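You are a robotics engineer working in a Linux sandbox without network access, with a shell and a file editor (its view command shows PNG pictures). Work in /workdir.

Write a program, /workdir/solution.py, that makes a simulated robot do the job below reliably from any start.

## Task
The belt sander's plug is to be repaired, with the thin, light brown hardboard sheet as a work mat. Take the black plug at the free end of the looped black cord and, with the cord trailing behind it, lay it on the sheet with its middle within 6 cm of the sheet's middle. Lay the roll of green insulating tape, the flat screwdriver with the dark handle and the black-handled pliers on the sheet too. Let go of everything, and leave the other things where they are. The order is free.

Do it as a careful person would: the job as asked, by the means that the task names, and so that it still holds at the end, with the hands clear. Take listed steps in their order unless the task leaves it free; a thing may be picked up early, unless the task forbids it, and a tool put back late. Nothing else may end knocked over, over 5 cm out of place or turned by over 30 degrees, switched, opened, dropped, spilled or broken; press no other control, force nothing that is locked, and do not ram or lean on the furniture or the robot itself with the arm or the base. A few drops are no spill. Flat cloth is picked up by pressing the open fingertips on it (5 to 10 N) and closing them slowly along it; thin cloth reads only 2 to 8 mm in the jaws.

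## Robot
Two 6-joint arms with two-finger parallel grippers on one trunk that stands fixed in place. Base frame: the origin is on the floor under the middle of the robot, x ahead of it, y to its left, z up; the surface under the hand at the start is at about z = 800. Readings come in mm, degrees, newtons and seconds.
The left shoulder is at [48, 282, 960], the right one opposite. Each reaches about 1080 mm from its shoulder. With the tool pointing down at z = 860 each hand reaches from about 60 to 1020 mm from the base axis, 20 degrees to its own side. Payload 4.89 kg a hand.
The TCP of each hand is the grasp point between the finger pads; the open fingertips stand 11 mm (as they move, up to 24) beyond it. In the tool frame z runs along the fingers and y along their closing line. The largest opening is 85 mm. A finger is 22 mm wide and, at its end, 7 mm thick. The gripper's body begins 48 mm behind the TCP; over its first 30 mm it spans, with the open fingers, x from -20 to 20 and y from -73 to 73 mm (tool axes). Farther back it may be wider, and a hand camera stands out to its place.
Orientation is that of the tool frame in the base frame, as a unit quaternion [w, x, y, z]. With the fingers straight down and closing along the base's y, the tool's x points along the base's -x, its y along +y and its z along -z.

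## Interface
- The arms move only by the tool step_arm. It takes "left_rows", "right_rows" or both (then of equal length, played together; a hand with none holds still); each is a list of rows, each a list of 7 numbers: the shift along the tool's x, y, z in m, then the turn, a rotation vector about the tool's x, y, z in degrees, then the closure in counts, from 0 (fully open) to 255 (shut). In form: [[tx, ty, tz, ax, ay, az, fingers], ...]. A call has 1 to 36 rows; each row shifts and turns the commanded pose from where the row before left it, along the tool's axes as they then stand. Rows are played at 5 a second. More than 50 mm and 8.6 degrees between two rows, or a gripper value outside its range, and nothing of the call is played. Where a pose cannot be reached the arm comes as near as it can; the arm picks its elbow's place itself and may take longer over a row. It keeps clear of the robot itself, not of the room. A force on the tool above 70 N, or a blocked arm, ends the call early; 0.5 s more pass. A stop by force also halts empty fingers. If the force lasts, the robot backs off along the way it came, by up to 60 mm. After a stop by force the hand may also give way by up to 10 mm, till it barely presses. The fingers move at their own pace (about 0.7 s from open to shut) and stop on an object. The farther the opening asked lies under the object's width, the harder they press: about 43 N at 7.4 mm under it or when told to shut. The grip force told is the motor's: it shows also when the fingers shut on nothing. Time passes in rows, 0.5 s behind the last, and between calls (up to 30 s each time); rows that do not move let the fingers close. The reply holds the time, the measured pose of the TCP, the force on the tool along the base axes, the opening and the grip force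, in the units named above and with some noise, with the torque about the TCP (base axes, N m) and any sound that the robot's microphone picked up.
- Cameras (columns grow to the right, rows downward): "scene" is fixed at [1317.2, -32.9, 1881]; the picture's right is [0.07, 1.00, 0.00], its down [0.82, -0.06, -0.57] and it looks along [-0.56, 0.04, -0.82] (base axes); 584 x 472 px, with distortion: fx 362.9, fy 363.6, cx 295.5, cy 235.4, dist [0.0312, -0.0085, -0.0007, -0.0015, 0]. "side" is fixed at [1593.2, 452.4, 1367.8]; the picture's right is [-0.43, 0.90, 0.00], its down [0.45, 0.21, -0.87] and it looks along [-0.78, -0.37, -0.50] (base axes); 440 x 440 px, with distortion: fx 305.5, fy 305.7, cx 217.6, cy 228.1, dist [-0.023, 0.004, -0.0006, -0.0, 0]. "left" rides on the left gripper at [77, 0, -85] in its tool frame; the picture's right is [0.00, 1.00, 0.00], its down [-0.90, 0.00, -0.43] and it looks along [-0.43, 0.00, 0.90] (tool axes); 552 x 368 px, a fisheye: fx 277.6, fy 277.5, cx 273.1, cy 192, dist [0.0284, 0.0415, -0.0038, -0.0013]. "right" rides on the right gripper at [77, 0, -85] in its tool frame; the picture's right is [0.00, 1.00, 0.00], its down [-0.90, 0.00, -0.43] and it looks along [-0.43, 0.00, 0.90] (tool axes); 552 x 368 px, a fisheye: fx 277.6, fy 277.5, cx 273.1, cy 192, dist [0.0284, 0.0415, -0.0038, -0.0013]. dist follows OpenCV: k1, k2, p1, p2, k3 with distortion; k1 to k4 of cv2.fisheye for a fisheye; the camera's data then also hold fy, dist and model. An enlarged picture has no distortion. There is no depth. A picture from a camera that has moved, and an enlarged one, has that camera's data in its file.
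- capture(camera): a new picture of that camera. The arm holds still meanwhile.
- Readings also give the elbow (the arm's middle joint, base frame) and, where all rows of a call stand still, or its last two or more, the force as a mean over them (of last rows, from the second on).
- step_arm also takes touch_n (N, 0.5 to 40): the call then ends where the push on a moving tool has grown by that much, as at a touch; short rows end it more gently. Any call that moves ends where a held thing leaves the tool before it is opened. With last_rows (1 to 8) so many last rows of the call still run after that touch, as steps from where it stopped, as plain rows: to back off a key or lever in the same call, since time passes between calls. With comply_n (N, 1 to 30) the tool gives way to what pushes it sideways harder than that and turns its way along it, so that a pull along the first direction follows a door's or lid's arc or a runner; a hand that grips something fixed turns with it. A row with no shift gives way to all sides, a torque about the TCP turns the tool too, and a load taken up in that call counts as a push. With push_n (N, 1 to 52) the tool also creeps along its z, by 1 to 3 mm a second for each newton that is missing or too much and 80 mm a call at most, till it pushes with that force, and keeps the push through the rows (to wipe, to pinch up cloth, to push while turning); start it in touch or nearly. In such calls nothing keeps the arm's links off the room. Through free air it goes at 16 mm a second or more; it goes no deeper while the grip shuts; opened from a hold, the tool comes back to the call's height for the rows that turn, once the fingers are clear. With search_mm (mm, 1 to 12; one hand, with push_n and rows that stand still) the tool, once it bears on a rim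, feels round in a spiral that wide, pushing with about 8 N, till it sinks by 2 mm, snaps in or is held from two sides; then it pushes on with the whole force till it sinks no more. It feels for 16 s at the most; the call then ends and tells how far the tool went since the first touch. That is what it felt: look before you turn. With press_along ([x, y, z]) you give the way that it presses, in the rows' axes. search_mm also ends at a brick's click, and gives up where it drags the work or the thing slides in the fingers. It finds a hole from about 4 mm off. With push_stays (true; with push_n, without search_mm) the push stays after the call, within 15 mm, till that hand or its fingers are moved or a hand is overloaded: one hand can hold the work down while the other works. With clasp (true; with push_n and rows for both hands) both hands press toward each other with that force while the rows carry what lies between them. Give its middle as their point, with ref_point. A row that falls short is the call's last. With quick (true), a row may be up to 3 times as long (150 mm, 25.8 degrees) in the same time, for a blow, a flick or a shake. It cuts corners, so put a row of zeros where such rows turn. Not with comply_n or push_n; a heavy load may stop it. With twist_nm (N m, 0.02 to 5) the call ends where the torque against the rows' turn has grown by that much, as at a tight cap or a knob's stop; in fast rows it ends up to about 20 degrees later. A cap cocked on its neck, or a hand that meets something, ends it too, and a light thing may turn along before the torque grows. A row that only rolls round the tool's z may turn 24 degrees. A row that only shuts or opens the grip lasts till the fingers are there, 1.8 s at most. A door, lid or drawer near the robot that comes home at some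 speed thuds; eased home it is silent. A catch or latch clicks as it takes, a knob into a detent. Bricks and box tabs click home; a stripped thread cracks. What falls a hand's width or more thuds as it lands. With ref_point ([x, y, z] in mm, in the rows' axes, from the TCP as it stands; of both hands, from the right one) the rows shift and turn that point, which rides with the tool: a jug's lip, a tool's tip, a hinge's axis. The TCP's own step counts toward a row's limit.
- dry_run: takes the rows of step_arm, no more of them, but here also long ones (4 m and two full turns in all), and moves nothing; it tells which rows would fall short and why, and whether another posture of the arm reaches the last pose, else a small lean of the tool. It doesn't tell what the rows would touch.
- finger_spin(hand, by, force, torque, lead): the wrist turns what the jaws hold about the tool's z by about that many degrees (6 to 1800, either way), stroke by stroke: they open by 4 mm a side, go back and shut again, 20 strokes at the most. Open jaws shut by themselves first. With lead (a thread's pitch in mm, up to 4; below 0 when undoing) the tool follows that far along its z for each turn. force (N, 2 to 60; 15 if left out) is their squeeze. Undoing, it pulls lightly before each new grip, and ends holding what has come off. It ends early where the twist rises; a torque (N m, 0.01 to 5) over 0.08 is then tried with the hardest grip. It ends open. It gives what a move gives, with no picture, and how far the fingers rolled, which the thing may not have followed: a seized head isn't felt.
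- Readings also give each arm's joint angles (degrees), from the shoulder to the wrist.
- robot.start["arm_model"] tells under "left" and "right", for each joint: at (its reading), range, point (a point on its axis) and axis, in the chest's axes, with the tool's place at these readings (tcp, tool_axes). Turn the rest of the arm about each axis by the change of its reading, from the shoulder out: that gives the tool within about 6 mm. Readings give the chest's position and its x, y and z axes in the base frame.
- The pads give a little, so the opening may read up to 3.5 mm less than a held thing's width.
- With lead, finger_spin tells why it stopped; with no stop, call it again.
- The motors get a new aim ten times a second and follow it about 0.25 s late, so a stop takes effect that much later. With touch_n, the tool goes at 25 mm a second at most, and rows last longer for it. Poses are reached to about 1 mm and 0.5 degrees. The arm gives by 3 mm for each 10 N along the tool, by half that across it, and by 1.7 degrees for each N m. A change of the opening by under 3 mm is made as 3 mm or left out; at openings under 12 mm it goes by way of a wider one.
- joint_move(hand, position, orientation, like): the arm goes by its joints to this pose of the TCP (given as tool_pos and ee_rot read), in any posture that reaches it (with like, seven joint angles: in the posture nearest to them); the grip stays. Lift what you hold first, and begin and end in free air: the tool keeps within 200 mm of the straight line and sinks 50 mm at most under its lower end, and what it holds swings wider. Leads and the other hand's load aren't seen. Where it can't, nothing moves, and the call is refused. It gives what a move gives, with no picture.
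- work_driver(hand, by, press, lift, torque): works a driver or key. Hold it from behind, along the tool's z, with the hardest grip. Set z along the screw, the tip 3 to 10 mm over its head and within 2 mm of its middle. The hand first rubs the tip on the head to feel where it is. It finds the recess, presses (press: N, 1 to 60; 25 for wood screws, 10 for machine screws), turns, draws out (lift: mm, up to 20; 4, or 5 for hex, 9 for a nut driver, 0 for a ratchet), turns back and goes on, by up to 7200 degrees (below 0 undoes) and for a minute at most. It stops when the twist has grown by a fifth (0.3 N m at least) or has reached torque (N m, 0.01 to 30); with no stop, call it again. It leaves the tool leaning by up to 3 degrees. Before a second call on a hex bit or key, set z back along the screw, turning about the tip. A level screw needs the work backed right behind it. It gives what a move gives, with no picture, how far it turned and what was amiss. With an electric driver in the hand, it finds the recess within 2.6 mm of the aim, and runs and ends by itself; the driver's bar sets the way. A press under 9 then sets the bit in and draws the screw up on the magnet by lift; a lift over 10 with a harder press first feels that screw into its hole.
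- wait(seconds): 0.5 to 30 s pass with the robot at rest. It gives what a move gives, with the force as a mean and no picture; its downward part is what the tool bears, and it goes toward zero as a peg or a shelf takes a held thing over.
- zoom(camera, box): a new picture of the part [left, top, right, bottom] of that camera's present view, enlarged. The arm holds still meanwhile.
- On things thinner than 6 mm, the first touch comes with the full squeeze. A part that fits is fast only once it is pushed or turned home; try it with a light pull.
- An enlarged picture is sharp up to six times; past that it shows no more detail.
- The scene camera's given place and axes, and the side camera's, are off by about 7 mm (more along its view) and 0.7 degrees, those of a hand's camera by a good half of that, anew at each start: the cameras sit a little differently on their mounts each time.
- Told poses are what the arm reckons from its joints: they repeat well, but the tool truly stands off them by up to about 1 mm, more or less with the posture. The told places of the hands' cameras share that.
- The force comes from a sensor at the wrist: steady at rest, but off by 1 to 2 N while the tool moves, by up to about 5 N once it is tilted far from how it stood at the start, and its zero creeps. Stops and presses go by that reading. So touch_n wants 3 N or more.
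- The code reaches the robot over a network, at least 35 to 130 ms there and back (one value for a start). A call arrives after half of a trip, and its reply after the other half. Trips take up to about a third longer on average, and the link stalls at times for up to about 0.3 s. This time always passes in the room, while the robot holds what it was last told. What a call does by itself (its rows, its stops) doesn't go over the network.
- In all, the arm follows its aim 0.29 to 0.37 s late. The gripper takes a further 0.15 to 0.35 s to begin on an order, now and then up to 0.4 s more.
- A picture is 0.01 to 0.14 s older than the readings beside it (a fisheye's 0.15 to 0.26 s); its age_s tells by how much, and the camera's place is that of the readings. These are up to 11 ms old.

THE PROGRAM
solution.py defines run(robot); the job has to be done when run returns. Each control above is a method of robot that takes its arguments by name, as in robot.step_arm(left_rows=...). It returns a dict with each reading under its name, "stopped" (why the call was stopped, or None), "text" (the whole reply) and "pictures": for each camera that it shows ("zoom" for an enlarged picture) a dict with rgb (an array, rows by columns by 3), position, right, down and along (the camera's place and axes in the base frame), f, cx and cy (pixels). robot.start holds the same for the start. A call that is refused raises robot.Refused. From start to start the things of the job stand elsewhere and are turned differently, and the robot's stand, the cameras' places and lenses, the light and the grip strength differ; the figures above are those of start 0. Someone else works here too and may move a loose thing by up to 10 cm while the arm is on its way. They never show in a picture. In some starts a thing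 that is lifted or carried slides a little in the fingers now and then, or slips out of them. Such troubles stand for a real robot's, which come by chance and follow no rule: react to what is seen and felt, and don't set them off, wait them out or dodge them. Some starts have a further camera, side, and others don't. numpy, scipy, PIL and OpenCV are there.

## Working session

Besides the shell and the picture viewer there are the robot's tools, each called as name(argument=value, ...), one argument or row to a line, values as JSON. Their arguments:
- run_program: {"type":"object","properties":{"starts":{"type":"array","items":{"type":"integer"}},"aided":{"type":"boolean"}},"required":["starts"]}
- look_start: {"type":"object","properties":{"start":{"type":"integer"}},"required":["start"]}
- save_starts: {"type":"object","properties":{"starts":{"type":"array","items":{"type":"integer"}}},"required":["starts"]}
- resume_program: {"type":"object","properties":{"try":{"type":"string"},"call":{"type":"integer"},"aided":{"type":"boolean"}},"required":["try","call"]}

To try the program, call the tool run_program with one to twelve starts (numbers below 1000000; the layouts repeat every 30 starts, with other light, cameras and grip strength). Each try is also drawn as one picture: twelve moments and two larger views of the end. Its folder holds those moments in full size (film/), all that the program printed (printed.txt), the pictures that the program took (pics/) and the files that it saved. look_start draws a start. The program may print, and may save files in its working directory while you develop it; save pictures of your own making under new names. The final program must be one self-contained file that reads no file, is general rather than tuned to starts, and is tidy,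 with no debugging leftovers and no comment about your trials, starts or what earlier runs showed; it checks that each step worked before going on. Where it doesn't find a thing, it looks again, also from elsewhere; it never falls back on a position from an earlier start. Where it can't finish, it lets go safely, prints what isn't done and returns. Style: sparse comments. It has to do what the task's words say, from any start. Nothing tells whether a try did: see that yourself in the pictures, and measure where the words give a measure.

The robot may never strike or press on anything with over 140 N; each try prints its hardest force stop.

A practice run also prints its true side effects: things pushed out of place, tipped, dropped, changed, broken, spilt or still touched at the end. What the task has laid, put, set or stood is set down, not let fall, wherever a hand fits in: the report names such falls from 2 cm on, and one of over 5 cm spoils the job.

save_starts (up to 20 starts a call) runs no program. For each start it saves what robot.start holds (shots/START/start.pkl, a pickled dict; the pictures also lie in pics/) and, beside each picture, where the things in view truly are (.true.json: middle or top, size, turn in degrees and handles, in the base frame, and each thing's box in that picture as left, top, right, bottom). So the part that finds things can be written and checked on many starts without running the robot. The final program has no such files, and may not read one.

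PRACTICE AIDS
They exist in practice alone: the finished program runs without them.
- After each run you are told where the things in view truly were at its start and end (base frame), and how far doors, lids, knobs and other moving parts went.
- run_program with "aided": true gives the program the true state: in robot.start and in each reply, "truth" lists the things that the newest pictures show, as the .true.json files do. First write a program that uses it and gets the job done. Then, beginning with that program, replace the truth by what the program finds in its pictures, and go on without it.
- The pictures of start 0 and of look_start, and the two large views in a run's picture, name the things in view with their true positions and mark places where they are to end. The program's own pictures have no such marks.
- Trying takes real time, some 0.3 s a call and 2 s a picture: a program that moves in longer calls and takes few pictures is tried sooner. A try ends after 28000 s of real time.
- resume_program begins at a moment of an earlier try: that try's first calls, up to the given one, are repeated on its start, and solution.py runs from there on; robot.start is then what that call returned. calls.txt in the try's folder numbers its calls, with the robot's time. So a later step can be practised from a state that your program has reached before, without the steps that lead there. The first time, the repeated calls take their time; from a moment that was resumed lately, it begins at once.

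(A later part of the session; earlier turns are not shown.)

```bash
cd /workdir && cat mk.sh && cat src/a_head.py src/b_arm.py && cat src/g_job.py
```

```text
cat src/[a-z]_*.py > solution.py
[ "$1" = final ] || cat src/dev_tail.py >> solution.py
python3 -c "import ast;ast.parse(open('solution.py').read())"; wc -l solution.py
"""Lay the sander's plug, the tape, the screwdriver and the pliers on the hardboard sheet.

Lengths are in mm and angles in degrees, in the base frame. A spot is (x, y, heading) on the bench.
A pose is (x, y, z, yaw, lean_x, lean_y) of the TCP; the lean tips the fingers from straight down.
"""
from dataclasses import dataclass, replace
from functools import cached_property, lru_cache
from itertools import combinations, product

import cv2
import numpy as np
from scipy import ndimage
from scipy.optimize import least_squares
from scipy.spatial import cKDTree
from scipy.spatial.transform import Rotation

NOMINAL_BENCH = 800.0
WORK_AREA = np.array([[180.0, -900.0], [1180.0, 900.0]])
OPEN = 85.0
FINGER_WIDTH, FINGER_THICKNESS = 22.0, 7.0
CAMERA_CORNER = np.array([90.0, 0.0, -79.0])
TILES = [np.array([[x - 330, y - 380], [x + 330, y + 380]]) for x in (440, 880) for y in (-540, 0, 540)]
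CALIBRATION_VIEWS = ((0, 0, 0, 250), (80, 10, 20, 140), (-80, 10, -20, 140))  # yaw, lean, distance
TRAVEL_HEIGHT, HOVER, CARRY_HEIGHT = 250.0, 55.0, 40.0
# Share of the way to the goal, extra shift toward the goal, shift away from the robot, height.
CORD_ARC = ((0, 0, 0, 40), (0, -100, 0, 200), (0, -180, 20, 420), (0, -50, 55, 580), (0.43, 0, 110, 580),
            (0.95, 0, 140, 500), (1, 45, 80, 300), (1, 10, 10, 100), (1, 0, 0, 40))
LEAST_FIT = 0.33
PLUG_TOLERANCE = 48.0
MOST_TRIES = 6
UP = np.array([0, 0, 1, 0, 0, 0])


class Setback(Exception):
    """A step did not work; the job may go on with a new look."""


def unit(angle):
    return np.stack([np.cos(np.radians(angle)), np.sin(np.radians(angle))], -1)


def bearing(vector):
    return np.degrees(np.arctan2(vector[..., 1], vector[..., 0]))


def wrap(angle, period=360):
    return (angle + period / 2) % period - period / 2


def length(vector):
    return np.linalg.norm(vector, axis=-1)


def turned(points, angle):
    points = np.asarray(points, float)
    return points[..., :1] * unit(angle) + points[..., 1:] * unit(angle + 90)


def to_bench(spot, points):
    return spot[..., :2] + turned(points, spot[..., 2])


def from_bench(spot, points):
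    return turned(points - spot[:2], -spot[2])


def rotation(pose):
    none = np.zeros_like(pose[..., 3])
    lean = Rotation.from_rotvec(np.stack([pose[..., 5], -pose[..., 4], none], -1), degrees=True)
    yaw = Rotation.from_rotvec(np.stack([none, none, pose[..., 3]], -1), degrees=True)
    return lean * yaw * Rotation.from_quat([0, 1, 0, 0])


def tip_depth(gap):
    """How far the fingertips stand beyond the TCP; they swing on an arc."""
    return np.sqrt(57.0 ** 2 - (gap / 2 - 5) ** 2) - 32.5


class Arm:
    def __init__(self, robot, side):
        self.robot, self.side, self.reading = robot, side, robot.start
        self.opening = self.gap
        model = robot.start["arm_model"][side]
        point, axis = np.array(model["point"]), np.array(model["axis"])
        self.base = point[0] + robot.start["chest position"]
        self.span = length(np.cross(point[[3, 4]] - point[[1, 3]], axis[1])).sum()
        self.offset = (point[5] - point[0]) @ axis[1]
        self.wrist_length = abs((point[6] - point[5]) @ axis[5])
        self.hand_length = abs((model["tcp"] - point[5]) @ axis[6])
        self.outward = np.sign(self.base[1])

    def read(self, name):
        return np.array(self.reading[f"{self.side}_{name}"], float)

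    @property
    def gap(self):
        return float(self.read("finger_gap"))

    @property
    def pose(self):
        measured = Rotation.from_quat(np.roll(self.read("ee_rot"), -1))
        along = measured.apply([0, 0, 1])
        lean = unit(bearing(along)) * np.degrees(np.arctan2(length(along[:2]), -along[2]))
        pose = np.r_[self.read("tool_pos"), 0, lean]
        yaw = -(rotation(pose).inv() * measured).as_rotvec(degrees=True)[2]
        pan = self.joints(pose)[0]
        pose[3] = pan + wrap(yaw - pan)
        return pose

    def joints(self, pose):
        """Shoulder pan, and the joints' places from the hand back to the forearm's end."""
        along = rotation(pose).apply([0, 0, 1])
        hand = pose[..., :3] - self.hand_length * along
        out = (hand - self.base)[..., :2]
        pan = bearing(out) - np.degrees(np.arcsin(np.clip(self.offset / length(out), -1, 1)))
        across = np.insert(unit(pan + 90), 2, 0, axis=-1)
        link = np.cross(along, across)
        wrist = hand - self.wrist_length * link / length(link)[..., None]
        return pan, hand, wrist, wrist - self.offset * across

    def reaches(self, pose, reserve=8):
        pan, _, _, forearm = self.joints(pose)
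        stretch = length(forearm - self.base)
        return (stretch < self.span - reserve) & (stretch > 150) & (abs(pose[..., 3] - pan) < 180 - 3 * reserve)

    def leaned(self, pose, back=0.0):
        """The pose, drawn back along the fingers, and leaned outward just enough for the arm to get there."""
        out = unit(bearing(pose[:2] - self.base[:2]))
        effort = np.arange(150)[:, None]
        lean = np.minimum(effort, max(50 - pose[4:] @ out, 0))
        options = pose + lean * np.r_[0, 0, 0, 0, out] - 4 * (effort - lean) * np.r_[out, 0, 0, 0, 0]
        options[:, :3] -= back * rotation(options).apply([0, 0, 1])
        fits = self.reaches(options, reserve=4)
        if not fits.any():
            raise Setback("out of the arm's reach")
        return options[fits.argmax()]

    def play(self, steps, **options):
        closure = float(np.clip(255 * (1 - self.opening / OPEN), 0, 255))
        rows = [[*map(float, step), closure] for step in steps]
        for first in range(0, len(rows), 36):
            try:
                self.reading = self.robot.step_arm(**{f"{self.side}_rows": rows[first:first + 36]}, **options)
            except self.robot.Refused as refusal:
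                raise Setback(f"a move was refused: {refusal}") from refusal
            if self.reading["stopped"]:
                return self.reading["stopped"]
        return None

    def steps(self, poses, stride):
        path = [self.pose]
        for pose in poses:
            change = pose - path[-1]
            count = int(max(length(change[:3]) / stride, length(change[3:]) / 8)) + 1
            path.extend(np.linspace(path[-1], pose, count + 1)[1:])
        path = np.array(path)
        back = rotation(path[:-1]).inv()
        shifts = back.apply(np.diff(path[:, :3], axis=0)) / 1000
        return np.c_[shifts, (back * rotation(path[1:])).as_rotvec(degrees=True)]

    def move(self, *poses, stride=45):
        stopped = self.play(np.r_[self.steps(poses, stride), np.zeros((2, 6))])
        if stopped or length(self.pose[:3] - poses[-1][:3]) > 8:
            raise Setback(f"the {self.side} hand did not arrive: {stopped or 'it fell short'}")

    def feel(self, pose, force, stride=5):
        """Move slowly toward the pose; true if something ended the move early."""
        return bool(self.play(self.steps([pose], stride), touch_n=force))

    def grip(self, opening):
        self.opening = opening
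        self.play(np.zeros((2, 6)))

    def let_go(self, opening):
        self.grip(opening)
        self.move(self.leaned(self.pose, back=HOVER), stride=15)

    def rise(self, height):
        pose = self.pose
        if pose[2] < height - 2:
            self.move(self.leaned(np.r_[pose[:2], height, pose[3:]]), stride=25)

    def park(self, height):
        pose = np.array([400, 520 * self.outward, height + 50, 0, 0, 0])
        if length(self.pose - pose) > 10:
            self.rise(height)
            self.opening = OPEN
            self.move(pose)

    def finger_boxes(self):
        inner, tip = self.gap / 2, tip_depth(self.gap)
        boxes = [((-21, 21), (-45, 45), (-60, -48))]
        for sign in (1, -1):
            boxes.append(((-13, 13), sign * np.array([inner - 2, inner + 11]), (tip - 40, tip + 2)))
            boxes.append(((-16, 16), sign * np.array([inner - 2, inner + 18]), (tip - 50, tip - 18)))
            boxes.append(((-20, 20), sign * np.array([inner - 4, inner + 42]), (-60, tip - 40)))
        pose = self.pose
        return [pose[:3] + rotation(pose).apply(list(product(*box))) for box in boxes]

    def link_points(self):
        pose = self.pose
        palm = pose[:3] + rotation(pose).apply([0, 0, -45])
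        chain = [palm, *self.joints(pose)[1:], self.read("elbow"), self.base]
        return np.concatenate([np.linspace(a, b, 8) for a, b in zip(chain, chain[1:])])


class Job:
    def __init__(self, robot):
        self.arms = [Arm(robot, side) for side in ("left", "right")]
        self.cameras = Cameras(robot, self.arms)
        self.bench = NOMINAL_BENCH
        self.spots = {}
        self.doubted = {thing: [] for thing in (SHEET, *TO_LAY)}
        self.failed_poses = []
        self.laid = set()
        self.on_sheet = np.zeros((0, 2))

    def park(self, except_for=None):
        for arm in self.arms:
            if arm is not except_for:
                arm.park(self.bench + TRAVEL_HEIGHT)

    def look_down(self, place, yaw=0):
        """A picture of a place by the nearer hand, from above everything on the bench."""
        arm = min(self.arms, key=lambda arm: length(place[:2] - arm.base[:2]))
        self.park(except_for=arm)
        arm.rise(self.bench + TRAVEL_HEIGHT)
        arm.move(arm.leaned(np.r_[place[:2], self.bench, yaw, 0, 0], back=TRAVEL_HEIGHT))
        return self.cameras.capture(arm.side)

    def calibrate(self):
        """Find how the cameras sit and how high the bench is; gives the scene camera's pictures."""
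        pictures = []
        for arm in self.arms:
            self.park(except_for=arm)
            for *attitude, distance in CALIBRATION_VIEWS:
                arm.move(arm.leaned(np.r_[560.0, 260 * arm.outward, self.bench, attitude], back=distance))
                pictures.append(self.cameras.capture(arm.side))
        self.park()
        tiles = [self.cameras.enlarge("scene", area, self.bench) for area in TILES]
        try:
            self.cameras.mounts, self.bench = fit_mounts(pictures + tiles)
        except Setback as setback:
            print(f"Going on with the cameras as told: {setback}.")
        return [self.cameras.picture("scene", tile.data) for tile in tiles]

    def recognise(self, thing, pictures, areas, trusted=False):
        """Note where the pictures show the thing; false if they don't."""
        lowest, found = LEAST_FIT, None
        floor = self.floor(self.spots[thing]) if thing in self.spots and thing is not SHEET else self.bench
        for area in areas:
            view = TopView(pictures, area, floor + thing.level)
            for score, spot in view.find(thing):
                if not trusted:
                    score *= 0.8 ** sum(length(spot[:2] - other[:2]) < 40 for other in self.doubted[thing])
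                if score > lowest and not self.part_of_a_tool(thing, spot):
                    lowest, found = score, (view, spot)
        if found:
            view, self.spots[thing] = found
            if thing is SHEET:
                inside = view.seen & (sheet_margin(self.spots[SHEET], view.places) > 8)
                dark = view.tones["dark"] - np.median(view.tones["dark"][inside])
                self.on_sheet = some_of(view.places[inside & (dark > 0.6)], 2000)
        return bool(found)

    def part_of_a_tool(self, thing, spot):
        return thing is PLUG and any(
            length(to_bench(self.spots[tool], tool.outline) - spot[:2]).min() < 18
            for tool in (SCREWDRIVER, PLIERS) if tool in self.spots)

    def locate(self, thing):
        """Look where the thing last was, then all over the bench, with one camera after another."""
        nearby = [[around(self.spots[thing], thing.radius + 130)]] if thing in self.spots else []
        for areas in nearby + [TILES]:
            for camera in self.cameras.fixed:
                self.park()
                if self.recognise(thing, [self.cameras.enlarge(camera, area, self.bench) for area in areas], areas):
                    return
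            for area, yaw in product(areas, (-45, 45)):
                if self.recognise(thing, [self.look_down(area.mean(0), yaw)], [area], trusted=True):
                    return
        self.spots.pop(thing, None)
        raise Setback(f"the {thing.name} is not to be seen")

    def floor(self, spot):
        on_sheet = SHEET in self.spots and sheet_margin(self.spots[SHEET], spot[:2]) > 0
        return self.bench + SHEET.level * on_sheet

    def plan(self, thing):
        spot, sheet = self.spots[thing], self.spots[SHEET]
        options = [grasp for arm in self.arms for hold in thing.holds
                   for grasp in grasps(arm, thing, hold, spot, self.floor(spot))]
        for grasp, failed in product(options, self.failed_poses):
            if length(grasp.pose[:2] - failed[:2]) < 15:
                grasp.cost += 40 * np.cos(np.radians(grasp.pose[3] - failed[3])) ** 4
        if thing is PLUG:
            return best_pair(options, *plug_goals(spot, sheet))
        others = [to_bench(self.spots[other], other.outline) for other in TO_LAY
                  if other is not thing and other in self.spots]
        apart = cKDTree(to_bench(spot, thing.outline)).query(self.on_sheet)[0] > 20
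        return best_pair(options, *tool_goals(thing, spot, sheet, np.concatenate([self.on_sheet[apart], *others])))

    def approach(self, thing):
        """Bring a hand over the thing, looking and correcting until the two agree."""
        if thing not in self.spots:
            self.locate(thing)
        for yaw in (0, 60, -60):
            spot = self.spots[thing]
            if self.recognise(thing, [self.look_down(spot, yaw)], [around(spot, thing.radius + 130)], trusted=True):
                break
            self.doubted[thing].append(spot)
            self.locate(thing)
        else:
            raise Setback(f"a closer look does not show the {thing.name}")
        for _ in range(4):
            grasp, goal = self.plan(thing)
            arm = grasp.arm
            self.park(except_for=arm)
            arm.opening = OPEN
            arm.move(arm.leaned(grasp.pose, back=150), arm.leaned(grasp.pose, back=HOVER))
            picture = self.cameras.capture(arm.side)
            if not self.recognise(thing, [picture], [around(grasp.spot, thing.radius + 110)], trusted=True):
                raise Setback(f"the {thing.name} is no longer under the hand")
            change = self.spots[thing] - grasp.spot
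            change[2] = wrap(change[2], thing.symmetry)
            if length(change[:2]) < 8 and abs(change[2]) < 6:
                return replace(grasp, spot=grasp.spot + change, pose=grasp.at(grasp.spot + change)), goal
        raise Setback(f"the {thing.name} does not keep its place")

    def pick(self, thing, grasp):
        arm, hold = grasp.arm, grasp.hold
        arm.opening = hold.opening
        arm.move(arm.leaned(grasp.pose, back=HOVER - 10))
        if arm.feel(arm.leaned(grasp.pose), 6):
            if arm.pose[2] > grasp.pose[2] + 3:
                raise Setback(f"something is in the fingers' way at the {thing.name}")
            arm.rise(arm.pose[2] + 3)
        arm.grip(0)
        if not hold.width - 9 < arm.gap < hold.width + 6:
            raise Setback(f"the fingers did not close on the {thing.name}")

    def set_down(self, grasp, pose):
        arm = grasp.arm
        arm.feel(arm.leaned(pose + 6 * UP), 6)
        arm.feel(arm.leaned(pose - 6 * UP), 4, stride=1.5)
        arm.let_go(grasp.hold.opening)

    def transfer(self, thing):
        grasp, goal = self.approach(thing)
        arm = grasp.arm
        self.laid.discard(thing)
        try:
            self.pick(thing, grasp)
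        except Setback:
            self.failed_poses.append(grasp.pose)
            arm.let_go(grasp.hold.opening)
            raise
        far = length(goal[:2] - grasp.spot[:2]) > 200
        try:
            arm.move(*(high_way if thing is PLUG and far else low_way)(grasp, goal), stride=25)
        except Setback:
            if arm.gap > grasp.hold.width / 2:
                arm.move(arm.leaned(np.r_[grasp.pose[:2], arm.pose[2], grasp.pose[3:]]),
                         arm.leaned(grasp.pose + CARRY_HEIGHT * UP), stride=25)
                self.set_down(grasp, grasp.pose)
            self.spots[thing] = np.r_[arm.pose[:2], grasp.spot[2]]
            raise
        self.set_down(grasp, grasp.at(goal, rise=self.floor(goal) - self.floor(grasp.spot)))
        self.spots[thing] = goal
        self.laid.add(thing)

    def is_done(self, thing):
        if thing not in self.laid or thing not in self.spots or SHEET not in self.spots:
            return False
        spot, sheet = self.spots[thing], self.spots[SHEET]
        if thing is PLUG:
            return length(spot[:2] - sheet[:2]) < PLUG_TOLERANCE
        return sheet_margin(sheet, to_bench(spot, thing.outline)).min() > 2

    def work(self):
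        pictures = self.calibrate()
        for thing in (SHEET, *TO_LAY[::-1]):
            self.recognise(thing, pictures, TILES)
        tries = dict.fromkeys(TO_LAY, 0)
        while left := [thing for thing in TO_LAY if not self.is_done(thing) and tries[thing] < MOST_TRIES]:
            tries[left[0]] += 1
            try:
                if SHEET not in self.spots:
                    self.locate(SHEET)
                self.transfer(left[0])
                for thing in (SHEET, *self.laid):
                    self.locate(thing)
            except Setback as setback:
                print(f"Setback with the {left[0].name}: {setback}.")
        self.park()


def run(robot):
    job = Job(robot)
    job.work()
    undone = [thing.name for thing in TO_LAY if not job.is_done(thing)]
    print(f"Not laid on the sheet: {', '.join(undone)}." if undone else "Everything lies on the sheet.")
```

```bash
cd /workdir && cat src/f_plan.py && cat src/dev_tail.py && cat rep.py
```

```text
@dataclass
class Grasp:
    """A pose of the hand on a thing that lies at `spot`."""
    arm: Arm
    hold: Hold
    spot: np.ndarray
    pose: np.ndarray
    cost: float

    def at(self, spot, rise=0.0):
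        """The hand's pose when the thing is at another spot."""
        turn = spot[..., 2] - self.spot[2]
        place = to_bench(spot, from_bench(self.spot, self.pose[:2]))
        height_and_yaw = np.stack([np.full_like(turn, self.pose[2] + rise), self.pose[3] + turn], -1)
        return np.concatenate([place, height_and_yaw, turned(self.pose[4:], turn)], -1)


def grasps(arm, thing, hold, spot, floor):
    """The reachable poses in which both fingers get past the thing's middle and the hand clears the floor."""
    turns = np.arange(0, 360, 180 if thing.symmetry > 1 else 15)
    turn, pitch, roll = np.array(list(product(turns, np.arange(-36, 37, 4), np.arange(-20, 21, 2)))).T
    yaw = wrap(spot[2] + turn)
    poses = np.c_[np.zeros((len(yaw), 3)), yaw, turned(np.c_[pitch, roll], yaw)]
    axes = rotation(poses).as_matrix()
    upward, along = axes[:, 2], axes[:, :, 2]
    drop = np.maximum(*(abs(upward) @ [FINGER_WIDTH / 2, gap / 2 + FINGER_THICKNESS, tip_depth(gap)]
                        for gap in (hold.opening, hold.width)))
    back = (hold.tips + drop - hold.middle) / abs(upward[:, 2])
    poses[:, :3] = np.r_[to_bench(spot, hold.at), floor + hold.middle] - back[:, None] * along
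    bite = tip_depth(hold.width) - back - max(hold.width / 2 - hold.middle, 0) * abs(upward[:, 1])
    cost = hold.cost + 0.5 * abs(pitch) + 1.5 * abs(roll) + 0.03 * abs(yaw) + 8 * np.maximum(4 - bite, 0)
    usable = arm.reaches(poses) & (bite > 0.5) & (poses[:, 2] + upward @ CAMERA_CORNER > floor + 40)
    return [Grasp(arm, hold, spot, pose, price) for pose, price in zip(poses[usable], cost[usable])]


def sheet_margin(sheet, points):
    """How far the points lie inside the sheet's edge."""
    return (HALF_SHEET - abs(from_bench(sheet, points))).min(-1)


def spots_around(spot, radius, pitch, headings):
    places = grid(around(spot, radius), pitch).reshape(-1, 2)
    return np.c_[np.repeat(places, len(headings), axis=0), np.tile(headings, len(places))]


def plug_goals(spot, sheet):
    """Spots for the plug and their costs; it keeps its heading, so that the cord trails without springing back."""
    goals = spots_around(sheet, 160, 8, [spot[2]])
    miss = length(goals[:, :2] - sheet[:2])
    return goals, 0.5 * miss + 5 * np.maximum(miss - 28, 0)


def tool_goals(thing, spot, sheet, occupied):
    """Spots on the sheet and their costs: well inside it, with room for the fingers, and near."""
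    turns = np.arange(-180, 181, 15)
    goals = spots_around(sheet, 225, 15, spot[2] + turns)
    margin = sheet_margin(sheet, to_bench(goals[:, None], thing.outline)).min(-1)
    goals, margin = goals[margin > 8], margin[margin > 8]
    cost = 0.02 * length(goals[:, :2] - spot[:2]) + 0.05 * abs(goals[:, 2] - spot[2])
    cost += 0.1 * np.maximum(36 - margin, 0) ** 2
    if len(occupied):
        room = cKDTree(occupied).query(to_bench(goals[:, None], thing.outline), distance_upper_bound=50)[0].min(-1)
        cost += 0.1 * np.maximum(48 - room, 0) ** 2 + 20 * np.maximum(22 - room, 0)
    return goals, cost


def best_pair(options, goals, costs):
    """The grasp and the goal within its reach that cost least together."""
    lowest, best = np.inf, None
    for grasp in sorted(options, key=lambda grasp: grasp.cost):
        open_goals = np.flatnonzero(grasp.cost + costs < lowest)
        if not len(open_goals):
            break
        open_goals = open_goals[grasp.arm.reaches(grasp.at(goals[open_goals], rise=20))]
        if len(open_goals):
            index = open_goals[costs[open_goals].argmin()]
            lowest, best = grasp.cost + costs[index], (grasp, goals[index])
    if best is None:
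        raise Setback("no hand reaches both the thing and its place")
    return best


def low_way(grasp, goal):
    return [grasp.arm.leaned(pose) for pose in grasp.at(np.linspace(grasp.spot, goal, 6), rise=CARRY_HEIGHT)]


def high_way(grasp, goal):
    """Back over the cord and high up, so that its loops are lifted off what they lie round, not dragged."""
    end = grasp.at(goal)
    ahead = unit(bearing(end - grasp.pose))
    outward = unit(bearing(grasp.pose[:3] - grasp.arm.base))
    way = []
    for share, forward, aside, rise in CORD_ARC:
        pose = grasp.pose + share * (end - grasp.pose) + np.r_[forward * ahead + aside * outward, rise, 0, 0, 0]
        way.append(grasp.arm.leaned(pose))
    return way




import pickle, time, traceback
_run=run
_N={'belt sander plug':PLUG,'pliers':PLIERS,'flat screwdriver':SCREWDRIVER,'insulating tape':TAPE,'hardboard panel':SHEET}
def _true(t):
    th=_N[t['name']]; s=np.r_[t['centre'][:2],t['yaw']+(90 if th is PLUG else 0)]
    if th is PLIERS: s[:2]+=8*unit(s[2]+90)
    return s
def run(robot):
    np.set_printoptions(precision=0,suppress=True,linewidth=200)
    L=open('log.txt','w'); T={t['name']:t for t in robot.start.get('truth',[])}; T0=dict(T); D=[]; S={'t':0}
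    def log(*a): L.write('%5.1f '%S['t']+' '.join(str(x) for x in a)+'\n'); L.flush()
    import builtins
    globals()['print']=lambda *a: (log('PRINT',*a),builtins.print(*a))
    class R:
        start=robot.start; Refused=robot.Refused
        def __getattr__(self,name):
            def call(**k):
                r=getattr(robot,name)(**k); S['t']=r.get('clock',S['t'])
                if name=='step_arm':
                    s='left' if 'left_rows' in k else 'right'
                    log(' ',s[0],len(k[s+'_rows']),'T' if 'touch_n' in k else '',np.array(r[s+'_tool_pos']),'gap',r[s+'_finger_gap'],'F',np.array(r[s+'_force']),'M',r[s+'_moment'],'STOP '+r['stopped'].split(';')[0].replace('the force on the tool changed by as much as was asked','touch').replace('stopped in ','') if r['stopped'] else '',*[l for l in r['text'].split('\n') if 'ound' in l or 'heard' in l])
                for t in r.get('truth',[]):
                    if 'yaw' not in t or 'rail' in t['name'] or 'marker' in t['name']: continue
                    o=T.get(t['name']); T0.setdefault(t['name'],t)
                    if o and (length(np.subtract(o['centre'],t['centre']))>2 or abs(wrap(o['yaw']-t['yaw']))>3): log('      moved',t['name'],t['centre'],t['yaw'],t.get('tilt'))
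                    if not o or length(np.subtract(o['centre'],t['centre']))>2 or abs(wrap(o['yaw']-t['yaw']))>3 or name!='step_arm': T[t['name']]=t
                return r
            return call
    rec=Job.recognise
    def recognise(self,thing,pictures,areas,**k):
        S['job']=self; S['fits']=[]; ok=rec(self,thing,pictures,areas,**k)
        f=sorted(S['fits'],key=lambda a:-a[0]); t=[t for n,t in T.items() if _N.get(n) is thing]
        other=[a[0] for a in f if length(a[1][:2]-f[0][1][:2])>thing.radius]; e=''
        if t and ok: s=_true(t[0]); e=np.r_[from_bench(s,self.spots[thing][:2]),wrap(self.spots[thing][2]-s[2],thing.symmetry)]
        log('SEE',thing.name,pictures[0].camera,len(areas),'z%.0f'%pictures[0].position[2],ok,'%.2f/%.2f'%(f[0][0] if f else 0,other[0] if other else 0),self.spots.get(thing),'err',e)
        D.append(dict(thing=thing.name,pics=[vars(p) for p in pictures],areas=areas,T=dict(T),bench=self.bench,t=S['t'],ok=ok,spots={a.name:b for a,b in self.spots.items()}))
        return ok
    Job.recognise=recognise
    fnd=TopView.find
    def find(self,*a,**k): f=fnd(self,*a,**k); S['fits']+=f; return f
    TopView.find=find
    pl=Job.plan
    def plan(self,thing): g,goal=pl(self,thing); log('PLAN',thing.name,g.arm.side,g.hold.width,g.pose,'pitch/roll',turned(g.pose[4:],-g.pose[3]),'goal',goal,'bench %.1f'%self.bench); return g,goal
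    Job.plan=plan
    r=R()
    try: _run(r)
    except Exception: print(traceback.format_exc())
    try:
        J=S['job']; p0=[e['spots']['plug'] for e in D if e['thing']=='plug' and e['ok']][1]
        pc=J.look_down(p0[:2]+[-20,-150]); rgb,seen=pc.sample(p0[:2]+grid([[-260,-420],[220,200]],1.6),815); cv2.imwrite('bag.png',np.clip(rgb[...,::-1]*1.4,0,255).astype(np.uint8)); J.park()
    except Exception: log(traceback.format_exc())
    if T:
        P=np.array(T0['belt sander plug']['centre']); sh=_true(T['hardboard panel'])
        log('END','plug off %.0f'%length(_true(T['belt sander plug'])[:2]-sh[:2]),
            *['%s %.0f'%(th.name[:4],sheet_margin(sh,to_bench(_true(T[n]),th.outline)).min()) for n,th in _N.items() if th in TO_LAY[1:]],'sheet moved',sh-_true(T0['hardboard panel']))
    pickle.dump(D,open('data.pkl','wb'))
exec(open('off.py').read())
import re,collections
ims=[];lab=[];st=collections.defaultdict(list)
if not os.path.exists('my/bagref.png'):
    D=loadrun('runs/010_start30'); m,z=pickle.load(open('runs/010_start30/cal.pkl','rb')); P=np.array([907,-507.]); G=P+grid([[-260,-420],[220,200]],1.6); rgb=np.zeros(G.shape[:2]+(3,))
    for e in D:
        if e['tag'][0]=='tile': r,s=pic(e,m).sample(G,815); rgb[s]=r[s]
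    cv2.imwrite('my/bagref.png',u8(rgb*1.4))
ref=cv2.imread('my/bagref.png'); mk=cv2.morphologyEx((blur(ref[...,2],1)<62).astype(np.uint8),cv2.MORPH_OPEN,np.ones((9,9),np.uint8)); n,lb=cv2.connectedComponents(mk)
cs=cv2.findContours((lb==lb[int(337/1.6),int(235/1.6)]).astype(np.uint8),cv2.RETR_EXTERNAL,cv2.CHAIN_APPROX_NONE)[0]
for d in sorted(glob.glob('runs/%s_*'%sys.argv[1]),key=lambda d:int(d.split('start')[1])):
    f=glob.glob(d+'/**/log.txt',recursive=True)
    if not f: continue
    for l in open(f[0]):
        if 'END' in l or ('SEE' in l and 'False' in l): print(d[9:],l.strip())
        g=re.search(r'SEE (\w+) (\w+) (\d) z(\d+) True ([\d.]+)/([\d.]+)',l)
        if g: st[g[1],'survey' if g[3]!='1' else 'near' if g[2][0]=='s' else 'high' if int(g[4])>1040 else 'low'].append((float(g[5]),float(g[6])))
    f=glob.glob(d+'/**/bag.png',recursive=True)
    if f: ims.append(cv2.drawContours(cv2.imread(f[0]),cs,-1,(0,255,0),1)); lab.append(d[9:])
print(' | '.join('%s %s %.2f/%.2f'%(*k,min(a for a,b in v),max(b for a,b in v)) for k,v in sorted(st.items())))
mont(ims,4,'my/a.png',lab)
```

```bash
cd /workdir && python3 rep.py 014; ls runs | tail -30; cat src/c_cam.py src/d_shapes.py src/e_view.py
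```

```text
start31 154.1 END plug off 25 plie -240 scre -422 tape -95 sheet moved [0. 0. 0.]
start32 123.3 END plug off 14 plie -407 scre -154 tape -287 sheet moved [0. 0. 0.]
start34 126.0 END plug off 2 plie -320 scre -281 tape -239 sheet moved [0. 0. 0.]
start35 91.6 SEE plug right 1 z1113 False 0.29/0.23 [1016. -573.   74.] err
start35 98.2 SEE plug scene 1 z1589 False 0.29/0.11 [1016. -573.   74.] err
start35 98.2 SEE plug side 1 z1415 False 0.32/0.30 [1016. -573.   74.] err
start35 104.4 SEE plug right 1 z1117 False 0.31/0.31 [1016. -573.   74.] err
start35 110.7 SEE plug right 1 z1121 False 0.29/0.24 [1016. -573.   74.] err
start35 117.2 SEE plug scene 6 z1589 False 0.32/0.31 [1016. -573.   74.] err
start35 117.2 SEE plug side 6 z1415 False 0.37/0.35 [1016. -573.   74.] err
start35 144.7 SEE plug right 1 z1141 False 0.25/0.15 [1016. -573.   74.] err
start35 168.7 SEE plug right 1 z956 False 0.22/0.19 [ 693. -723.   87.] err
start35 183.7 END plug off 571 plie -166 scre -431 tape -111 sheet moved [0. 0. 0.]
start36 120.5 END plug off 6 plie -370 scre -423 tape -183 sheet moved [0. 0. 0.]
start38 166.0 END plug off 16 plie -397 scre -304 tape -155 sheet moved [0. 0. 0.]
start42 114.4 SEE plug left 1 z1129 False 0.23/0.12 [876.  28.  71.] err
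start42 121.3 SEE plug scene 1 z1816 False 0.19/0.08 [876.  28.  71.] err
start42 180.2 END plug off 18 plie -352 scre -323 tape -84 sheet moved [0. 0. 0.]
pliers survey 0.57/0.27 | plug high 0.36/0.29 | plug low 0.34/0.28 | plug near 0.46/0.12 | plug survey 0.47/0.42 | screwdriver survey 0.47/0.42 | sheet near 0.65/0.00 | sheet survey 0.70/0.24 | tape survey 0.80/0.04
010_start30
010_start35
010_start39
010_start44
010_start45
010_start47
011_start0
011_start17
012_start0
012_start17
013_start1
013_start11
013_start12
013_start2
013_start3
013_start4
013_start5
013_start6
013_start8
013_start9
014_start30
014_start31
014_start32
014_start34
014_start35
014_start36
014_start38
014_start41
014_start42
014_start47
class Picture:
    """A picture with its camera's place, corrected by how that camera sits on its mount."""

    def __init__(self, camera, data, mount, arms):
        self.camera, self.data = camera, data
        axes = np.array([data["right"], data["down"], data["along"]], float).T
        self.position = np.array(data["position"]) + axes @ mount[:3]
        self.axes = axes @ Rotation.from_rotvec(mount[3:], degrees=True).as_matrix()
        self.clear = np.ones(data["rgb"].shape[:2], np.uint8)
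        for arm in arms:
            if arm.side == camera:
                for box in arm.finger_boxes():
                    cv2.fillConvexPoly(self.clear, cv2.convexHull(self.pixels(box).astype(np.int32)), 0)
            elif camera not in ("left", "right"):
                for point in arm.link_points():
                    radius = 80 * data["f"] / max((point - self.position) @ self.axes[:, 2], 100)
                    cv2.circle(self.clear, self.pixels(point).astype(int).tolist(), int(radius), 0, -1)

    def pixels(self, points):
        x, y, z = np.moveaxis((points - self.position) @ self.axes, -1, 0)
        data, k = self.data, self.data.get("dist", np.zeros(5))
        if data.get("model") == "fisheye":
            radius = np.hypot(x, y) + 1e-9
            angle = np.arctan2(radius, z)
            scale = angle * np.polyval([*k[::-1], 1], angle ** 2) / radius
            u, v = x * scale, y * scale
        else:
            x, y = x / np.maximum(z, 50), y / np.maximum(z, 50)
            square = np.minimum(x * x + y * y, 3)
            scale = np.polyval([k[4], k[1], k[0], 1], square)
            u = x * scale + 2 * k[2] * x * y + k[3] * (square + 2 * x * x)
            v = y * scale + 2 * k[3] * x * y + k[2] * (square + 2 * y * y)
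        return np.stack([data["cx"] + data["f"] * u, data["cy"] + data.get("fy", data["f"]) * v], -1)

    def sample(self, places, height):
        """Colours at a grid of places on a level plane, and which of them are in view."""
        at = self.pixels(np.insert(places, 2, height, axis=-1)).astype(np.float32)
        rgb = cv2.remap(self.data["rgb"].astype(np.float32), at, None, cv2.INTER_LINEAR,
                        borderMode=cv2.BORDER_REPLICATE)
        return rgb, cv2.remap(self.clear, at, None, cv2.INTER_NEAREST) > 0


def grid(area, pitch):
    spans = [np.arange(low, high, pitch) for low, high in np.transpose(area)]
    return np.stack(np.meshgrid(*spans, indexing="ij"), -1).astype(float)


def around(place, radius):
    return np.array([place[:2] - radius, place[:2] + radius])


def blur(image, sigma):
    return cv2.GaussianBlur(image.astype(np.float32), (0, 0), sigma)


def grain_matches(first, second, pitch=1.5, half=16, slack=30):
    """Where two pictures put the same patches of the bench's grain."""
    places = grid(WORK_AREA, pitch)
    grains, shared = [], True
    for picture in (first, second):
        rgb, seen = picture.sample(places, NOMINAL_BENCH)
        light = np.log(rgb.mean(-1) + 30)
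        grains.append(np.clip(blur(light, 0.8) - blur(light, 5), -0.15, 0.15) * seen)
        shared = shared & seen & (light > np.percentile(light[seen], 80) - 0.8)
    reach = half + slack
    shared = ndimage.minimum_filter(shared, 2 * half + 1)[reach:-reach:20, reach:-reach:20]
    pairs = []
    for row, column in np.argwhere(shared) * 20 + reach:
        patch, window = (grain[row - size:row + size + 1, column - size:column + size + 1]
                         for grain, size in zip(grains, (half, reach)))
        fit = cv2.matchTemplate(window, patch, cv2.TM_CCOEFF_NORMED)
        if fit.max() > 0.6:
            peak = np.array(ndimage.center_of_mass(np.maximum(fit - 0.8 * fit.max(), 0)))
            pairs.append([places[row, column], places[row, column] + (peak - slack) * pitch])
    return np.reshape(pairs, (-1, 2, 2))


def fit_mounts(pictures):
    """The cameras' mounting errors and the bench's height that make the pictures agree."""
    cameras = sorted({picture.camera for picture in pictures})
    links = [(a, b, grain_matches(a, b)) for a, b in combinations(pictures, 2)
             if length(a.position - b.position) > 10]
    if sum(len(pairs) for _, _, pairs in links) < 30:
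        raise Setback("the pictures share too little of the bench")
    spread = np.r_[np.tile([5, 5, 5, 0.5, 0.5, 0.5], len(cameras)), 30]

    def landing(picture, places, guess):
        mount = guess[6 * cameras.index(picture.camera):][:6]
        rays = np.insert(places, 2, NOMINAL_BENCH, axis=-1) - picture.position
        rays = rays @ Rotation.from_rotvec(picture.axes @ mount[3:], degrees=True).as_matrix().T
        origin = picture.position + picture.axes @ mount[:3]
        return origin[:2] + rays[:, :2] * (NOMINAL_BENCH + guess[-1] - origin[2]) / rays[:, 2:]

    def misfit(guess):
        gaps = [landing(a, pairs[:, 0], guess) - landing(b, pairs[:, 1], guess) for a, b, pairs in links]
        return np.r_[np.concatenate(gaps).ravel(), guess / spread]

    guess = np.zeros(len(spread))
    for loss in ("soft_l1", "cauchy"):
        guess = least_squares(misfit, guess, loss=loss, x_scale=spread).x
    return dict(zip(cameras, guess[:-1].reshape(-1, 6))), NOMINAL_BENCH + guess[-1]


def tube(*sections, side=0.0, roundness=1.0):
    """Convex pieces of a lying tube, from its sections: (place along it, half width, half height)."""
    circle = unit(np.arange(0, 360, 22.5))
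    circle = np.sign(circle) * abs(circle) ** roundness
    rings = [np.insert(circle * half + [shift, 0], 0, along, axis=1)
             for (along, *half), shift in zip(sections, np.broadcast_to(side, len(sections)))]
    return [np.r_[a, b] for a, b in zip(rings, rings[1:])]


def pair(pieces):
    return pieces + [piece * [1, -1, 1] for piece in pieces]


def prism(corners, low=0):
    return [np.concatenate([np.insert(np.asarray(corners, float), 2, level, axis=1) for level in (low, 0)])]


def some_of(items, count):
    return np.random.default_rng(0).choice(items, min(count, len(items)), replace=False)


@dataclass(frozen=True)
class Part:
    """Convex pieces that stand out from their surroundings in one tone; without a tone, a hole."""
    tone: str
    pieces: list
    weight: float = 0
    uncovered: float = 1


@dataclass(frozen=True)
class Hold:
    """A place to grip a thing: its width and middle height there, and how low the fingertips may go."""
    at: tuple
    width: float
    middle: float
    opening: float
    tips: float
    cost: float = 0


@dataclass(frozen=True, eq=False)
class Thing:
    """A shape along its heading, with heights counted from `level` above what it lies on."""
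    name: str
    level: float
    parts: tuple
    holds: tuple = ()
    symmetry: float = 360

    @cached_property
    def corners(self):
        return np.concatenate([piece[:, :2] for part in self.parts for piece in part.pieces])

    @cached_property
    def radius(self):
        return length(self.corners).max()

    @cached_property
    def canvas(self):
        return grid(np.round([self.corners.min(0) - 45, self.corners.max(0) + 45]), 1)

    @cached_property
    def outline(self):
        area = self.draw(np.array([0, 0, 1e5])) > 0
        return np.unique(np.round(self.canvas[area & ~ndimage.binary_erosion(area)] / 5), axis=0) * 5

    def draw(self, eye):
        """Which part covers each cell of the canvas, as seen from a point."""
        labels = np.zeros(np.multiply(self.canvas.shape[:2], 2), np.uint8)
        for label, part in enumerate(self.parts, 1):
            for piece in part.pieces:
                slant = np.clip((piece[:, :2] - eye[:2]) / (eye[2] - piece[:, 2:]), -2, 2)
                cells = (piece[:, :2] + piece[:, 2:] * slant - self.canvas[0, 0])[:, ::-1] * 32
                cv2.fillConvexPoly(labels, cv2.convexHull(cells.astype(np.int32)), label * bool(part.tone), shift=4)
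        return labels[::2, ::2]

    def silhouettes(self, eye):
        labels = self.draw(eye)
        return [Silhouette(part, self.canvas, labels == label, labels == 0, max(2, self.radius / 45))
                for label, part in enumerate(self.parts, 1) if part.weight and (labels == label).sum() > 8]


class Silhouette:
    """Points inside a part, round it and on its edge; the edge's points are grouped into sides."""

    def __init__(self, part, canvas, area, free, margin):
        self.tone, self.weight, self.uncovered = part.tone, part.weight, part.uncovered
        distance = cv2.distanceTransform((~area).astype(np.uint8), cv2.DIST_L2, 3)
        inside, rim, edge = (tuple(some_of(np.argwhere(cells), 200).T) for cells in (
            area, free & (distance > margin) & (distance < 4 * margin), free & (distance < 1.2)))
        self.facing = bearing(gradient(area, 1.5)[edge])
        self.points = canvas[inside], canvas[rim], canvas[edge] + 0.7 * unit(self.facing)
        front = canvas[edge][:, 0] > np.median(canvas[edge][:, 0])
        self.sides = np.eye(8)[np.round(self.facing / 90).astype(int) % 4 + 4 * front]


CIRCLE = unit(np.arange(0, 360, 10))
HALF_SHEET = np.array([220, 160])
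SHEET = Thing("sheet", 4, symmetry=180, parts=(
    Part("plain", prism((HALF_SHEET - 6) * list(product((1, -1), repeat=2))), 1, uncovered=0.75),
))
PLUG = Thing("plug", 12, holds=(Hold((15, 0), 30, 12, 46, 4.5),), parts=(
    Part("dark", tube((-56, 8, 4), (-48, 4, 4))),
    Part("dark", tube((-48, 3.4, 3.4), (-25, 3.4, 3.4)), 0.2),
    Part("brass", pair(tube((28, 1, 3), (41, 1, 3), side=6.3)), 0.1),
    Part("dark", tube((-25, 4.3, 4.3), (-16, 5, 5), (-10, 7, 6.5), (-1, 10.7, 9), (7, 13.3, 10.5), (15, 14.7, 11.5),
                      (24, 14.7, 11.3), (26, 13.5, 10), roundness=0.85), 0.7),
))
PLIERS = Thing("pliers", 8, holds=(
    Hold((3, 0), 50, 8, 68, 0.5), Hold((-20, 20.5), 12, 8, 24, 0, cost=25), Hold((-20, -20.5), 12, 8, 24, 0, cost=25),
), parts=(
    Part("steel", pair(tube((14, 4, 4), (36, 4, 4), side=(14, 7)))
         + tube((34, 10, 5), (42, 12.5, 5), (68, 12, 5), (87, 6, 4)), 0.3),
    Part("dark", pair(tube((-86, 3, 4), (-83, 5.6, 7), (-45, 6, 7.5), (-15, 6, 7.5), (0, 6, 7.5), (10, 7.2, 8),
                           (15, 5, 6), side=(20.5, 20.5, 22, 20, 18, 16, 15))), 0.7),
))
SCREWDRIVER = Thing("screwdriver", 14, holds=(Hold((-48, 0), 31, 15, 52, 3),), parts=(
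    Part("dark", tube((0, 3, 3), (104, 3, 3)), 0.35),
    Part("dark", tube((-110, 9, 9), (-107, 13, 13), (-90, 16, 16), (-50, 16, 16), (-24, 11, 11), (-8, 12.5, 12.5),
                      (0, 9.5, 9.5), (2, 6, 6)), 0.65),
))
TAPE = Thing("tape", 19, symmetry=1, holds=(Hold((0, 0), 61, 10, 82, 2),), parts=(
    Part("green", prism(30.5 * CIRCLE, low=-19), 1),
    Part("", prism(20 * CIRCLE)),
))
TO_LAY = (PLUG, PLIERS, TAPE, SCREWDRIVER)


def ramp(values, low, high):
    return np.clip((values - low) / (high - low), 0, 1).astype(np.float32)


def gradient(image, sigma):
    return np.stack(np.gradient(blur(image, sigma)), -1)


def row_mean(values, weights):
    return (values * weights).sum(1, keepdims=True) / (weights.sum(1, keepdims=True) + 1e-3)


def row_percentile(values, weights, share):
    return np.percentile(np.where(weights > 0.5, values, row_mean(values, weights)), share, 1, keepdims=True)


class TopView:
    """One camera's pictures of an area, laid out on a level plane."""

    def __init__(self, pictures, area, height):
        self.pitch = 1.0 if np.ptp(area, axis=0).max() < 500 else 1.5
        self.places = grid(area, self.pitch)
        self.eye = pictures[0].position - [0, 0, height]
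        self.rgb = np.zeros(self.places.shape[:2] + (3,), np.float32)
        self.seen = np.zeros(self.places.shape[:2], bool)
        for picture in pictures:
            rgb, seen = picture.sample(self.places, height)
            self.rgb[~self.seen] = rgb[~self.seen]
            self.seen |= seen
        self.edges = lru_cache(self.find_edges)

    @cached_property
    def tones(self):
        light = np.log(self.rgb.mean(-1) + 8)
        red, green, blue = np.moveaxis(np.log(blur(self.rgb, 1 / self.pitch) + 8), -1, 0)
        shade = np.percentile(light[self.seen], 85) - light
        wood = self.seen & (shade < 0.3)
        coolness, greenness = (hue - np.median(hue[wood]) for hue in (blue - red, green - red))
        grain = blur(abs(blur(light, 1.5 / self.pitch) - blur(light, 4 / self.pitch)), 3 / self.pitch)
        grain /= np.percentile(grain[wood], 80) + 1e-6
        return {"dark": shade + coolness, "steel": 3 * coolness, "brass": -6 * coolness, "green": 1.5 * greenness,
                "plain": blur(ramp(grain, 0.6, 0.35) * ramp(shade, 0.8, 0.35), 3 / self.pitch)}

    def find_edges(self, tone):
        """The direction of the tone's slope as a doubled angle, so that its sign does not count."""
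        slope = gradient(self.tones[tone], 0.75) / self.pitch
        strength = length(slope) ** 2
        direction = blur(strength[..., None] * unit(2 * bearing(slope)), 1 / self.pitch)
        return direction / (blur(strength, 1 / self.pitch)[..., None] + 0.02 ** 2)

    def read(self, image, places):
        at = ((places - self.places[0, 0]) / self.pitch).astype(np.float32)
        return cv2.remap(image.astype(np.float32, copy=False), at[..., 1], at[..., 0], cv2.INTER_LINEAR)

    def silhouettes(self, thing, spot):
        return thing.silhouettes(np.r_[from_bench(spot, self.eye[:2]), self.eye[2]])

    def fit(self, shapes, spots):
        """How well the shapes fit at each spot, from 0 to 1."""
        score = 1.0
        for shape in shapes:
            inside, rim, edge = (to_bench(spots[:, None], points) for points in shape.points)
            inside_seen, rim_seen, edge_seen = (self.read(self.seen, places) for places in (inside, rim, edge))
            inner, outer = (self.read(self.tones[shape.tone], places) for places in (inside, rim))
            level, ground = row_percentile(inner, inside_seen, 75), row_percentile(outer, rim_seen, 30)
            contrast = np.maximum(level - ground, 0.45)
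            filled = ramp(row_mean(ramp((inner - ground) / contrast, 0.3, 0.6), inside_seen), 0, shape.uncovered)
            apart = row_mean(ramp((level - outer) / contrast, 0, 0.5), rim_seen)

            aligned = (self.read(self.edges(shape.tone), edge) * unit(2 * (shape.facing + spots[:, 2:]))).sum(-1)
            shares = edge_seen @ shape.sides
            sides = (ramp(aligned, 0.3, 0.9) * edge_seen) @ shape.sides / (shares + 1e-3)
            outlined = np.exp(row_mean(np.log(sides + 0.03), shares))
            in_view = ramp(edge_seen.mean(1, keepdims=True), 0, 0.8)
            score = score * (filled ** 2 * apart * outlined * in_view + 0.01) ** shape.weight
        return score[:, 0]

    def refine(self, thing, spot):
        turns = np.degrees([0, -1, 1, -2, 2]) / thing.radius if thing.symmetry > 1 else [0]
        moves = np.array(list(product((0, -1, 1), (0, -1, 1), turns)))
        shapes = self.silhouettes(thing, spot)
        for step in (3, 1.5, 0.5):
            for _ in range(6):
                scores = self.fit(shapes, spot + step * moves)
                spot = spot + step * moves[scores.argmax()]
                if scores.argmax() == 0:
                    break
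        return scores.max(), spot

    def rough_fit(self, shapes, heading, layers, pitch):
        reach = max(length(shape.points[1]).max() for shape in shapes)
        half = int(reach / pitch) + 1
        kernels = {tone: np.zeros((2 * half + 1, 2 * half + 1, 3), np.float32) for tone in layers}
        for shape in shapes:
            along_edge = np.insert(2 * unit(2 * (shape.facing + heading)), 0, 0, axis=1)
            for points, value in zip(shape.points, ([1, 0, 0], [-0.5, 0, 0], along_edge)):
                cells = np.round(turned(points, heading) / pitch).astype(int) + half
                np.add.at(kernels[shape.tone], tuple(cells.T), np.multiply(value, shape.weight / len(points)))
        return sum(cv2.filter2D(layer[..., i], -1, kernels[tone][..., i], borderType=cv2.BORDER_CONSTANT)
                   for tone, layer in layers.items() for i in range(3))

    def find(self, thing, count=4):
        """The best fits of the thing, as (score, spot)."""
        if self.seen.mean() < 0.02:
            return []
        skip = round(max(3, thing.radius / 35) / self.pitch)
        places, middle = self.places[::skip, ::skip], self.places[self.seen].mean(0)
        layers = {tone: blur(np.dstack([ramp(self.tones[tone], 0.15, 0.6), self.edges(tone)]) * self.seen[..., None],
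                             skip / 2)[::skip, ::skip] for tone in {part.tone for part in thing.parts if part.weight}}
        headings = np.arange(0, thing.symmetry, 6)
        scores = np.array([self.rough_fit(self.silhouettes(thing, np.r_[middle, heading]), heading, layers,
                                          skip * self.pitch) for heading in headings])
        fits = []
        for _ in range(count):
            turn, row, column = np.unravel_index(scores.argmax(), scores.shape)
            fits.append(self.refine(thing, np.r_[places[row, column], headings[turn]]))
            scores[:, length(places - places[row, column]) < thing.radius / 3] = 0
        return fits


class Cameras:
    def __init__(self, robot, arms):
        self.robot, self.arms, self.mounts = robot, arms, {}
        self.fixed = [camera for camera in ("scene", "side") if camera in robot.start["pictures"]]

    def picture(self, camera, data):
        return Picture(camera, data, self.mounts.get(camera, np.zeros(6)), self.arms)

    def capture(self, camera):
        return self.picture(camera, self.robot.capture(camera=camera)["pictures"][camera])

    def enlarge(self, camera, area, height):
        """A fixed camera's picture of an area of the bench."""
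        whole = self.picture(camera, self.robot.start["pictures"][camera])
        corners = whole.pixels(np.array(list(product(*area.T, [height]))))
        low, high = np.clip([corners.min(0) - 5, corners.max(0) + 5], 0, whole.clear.shape[::-1])
        if min(high - low) < 20:
            return self.capture(camera)
        reply = self.robot.zoom(camera=camera, box=[int(value) for value in (*low, *high)])
        return self.picture(camera, reply["pictures"]["zoom"])
```

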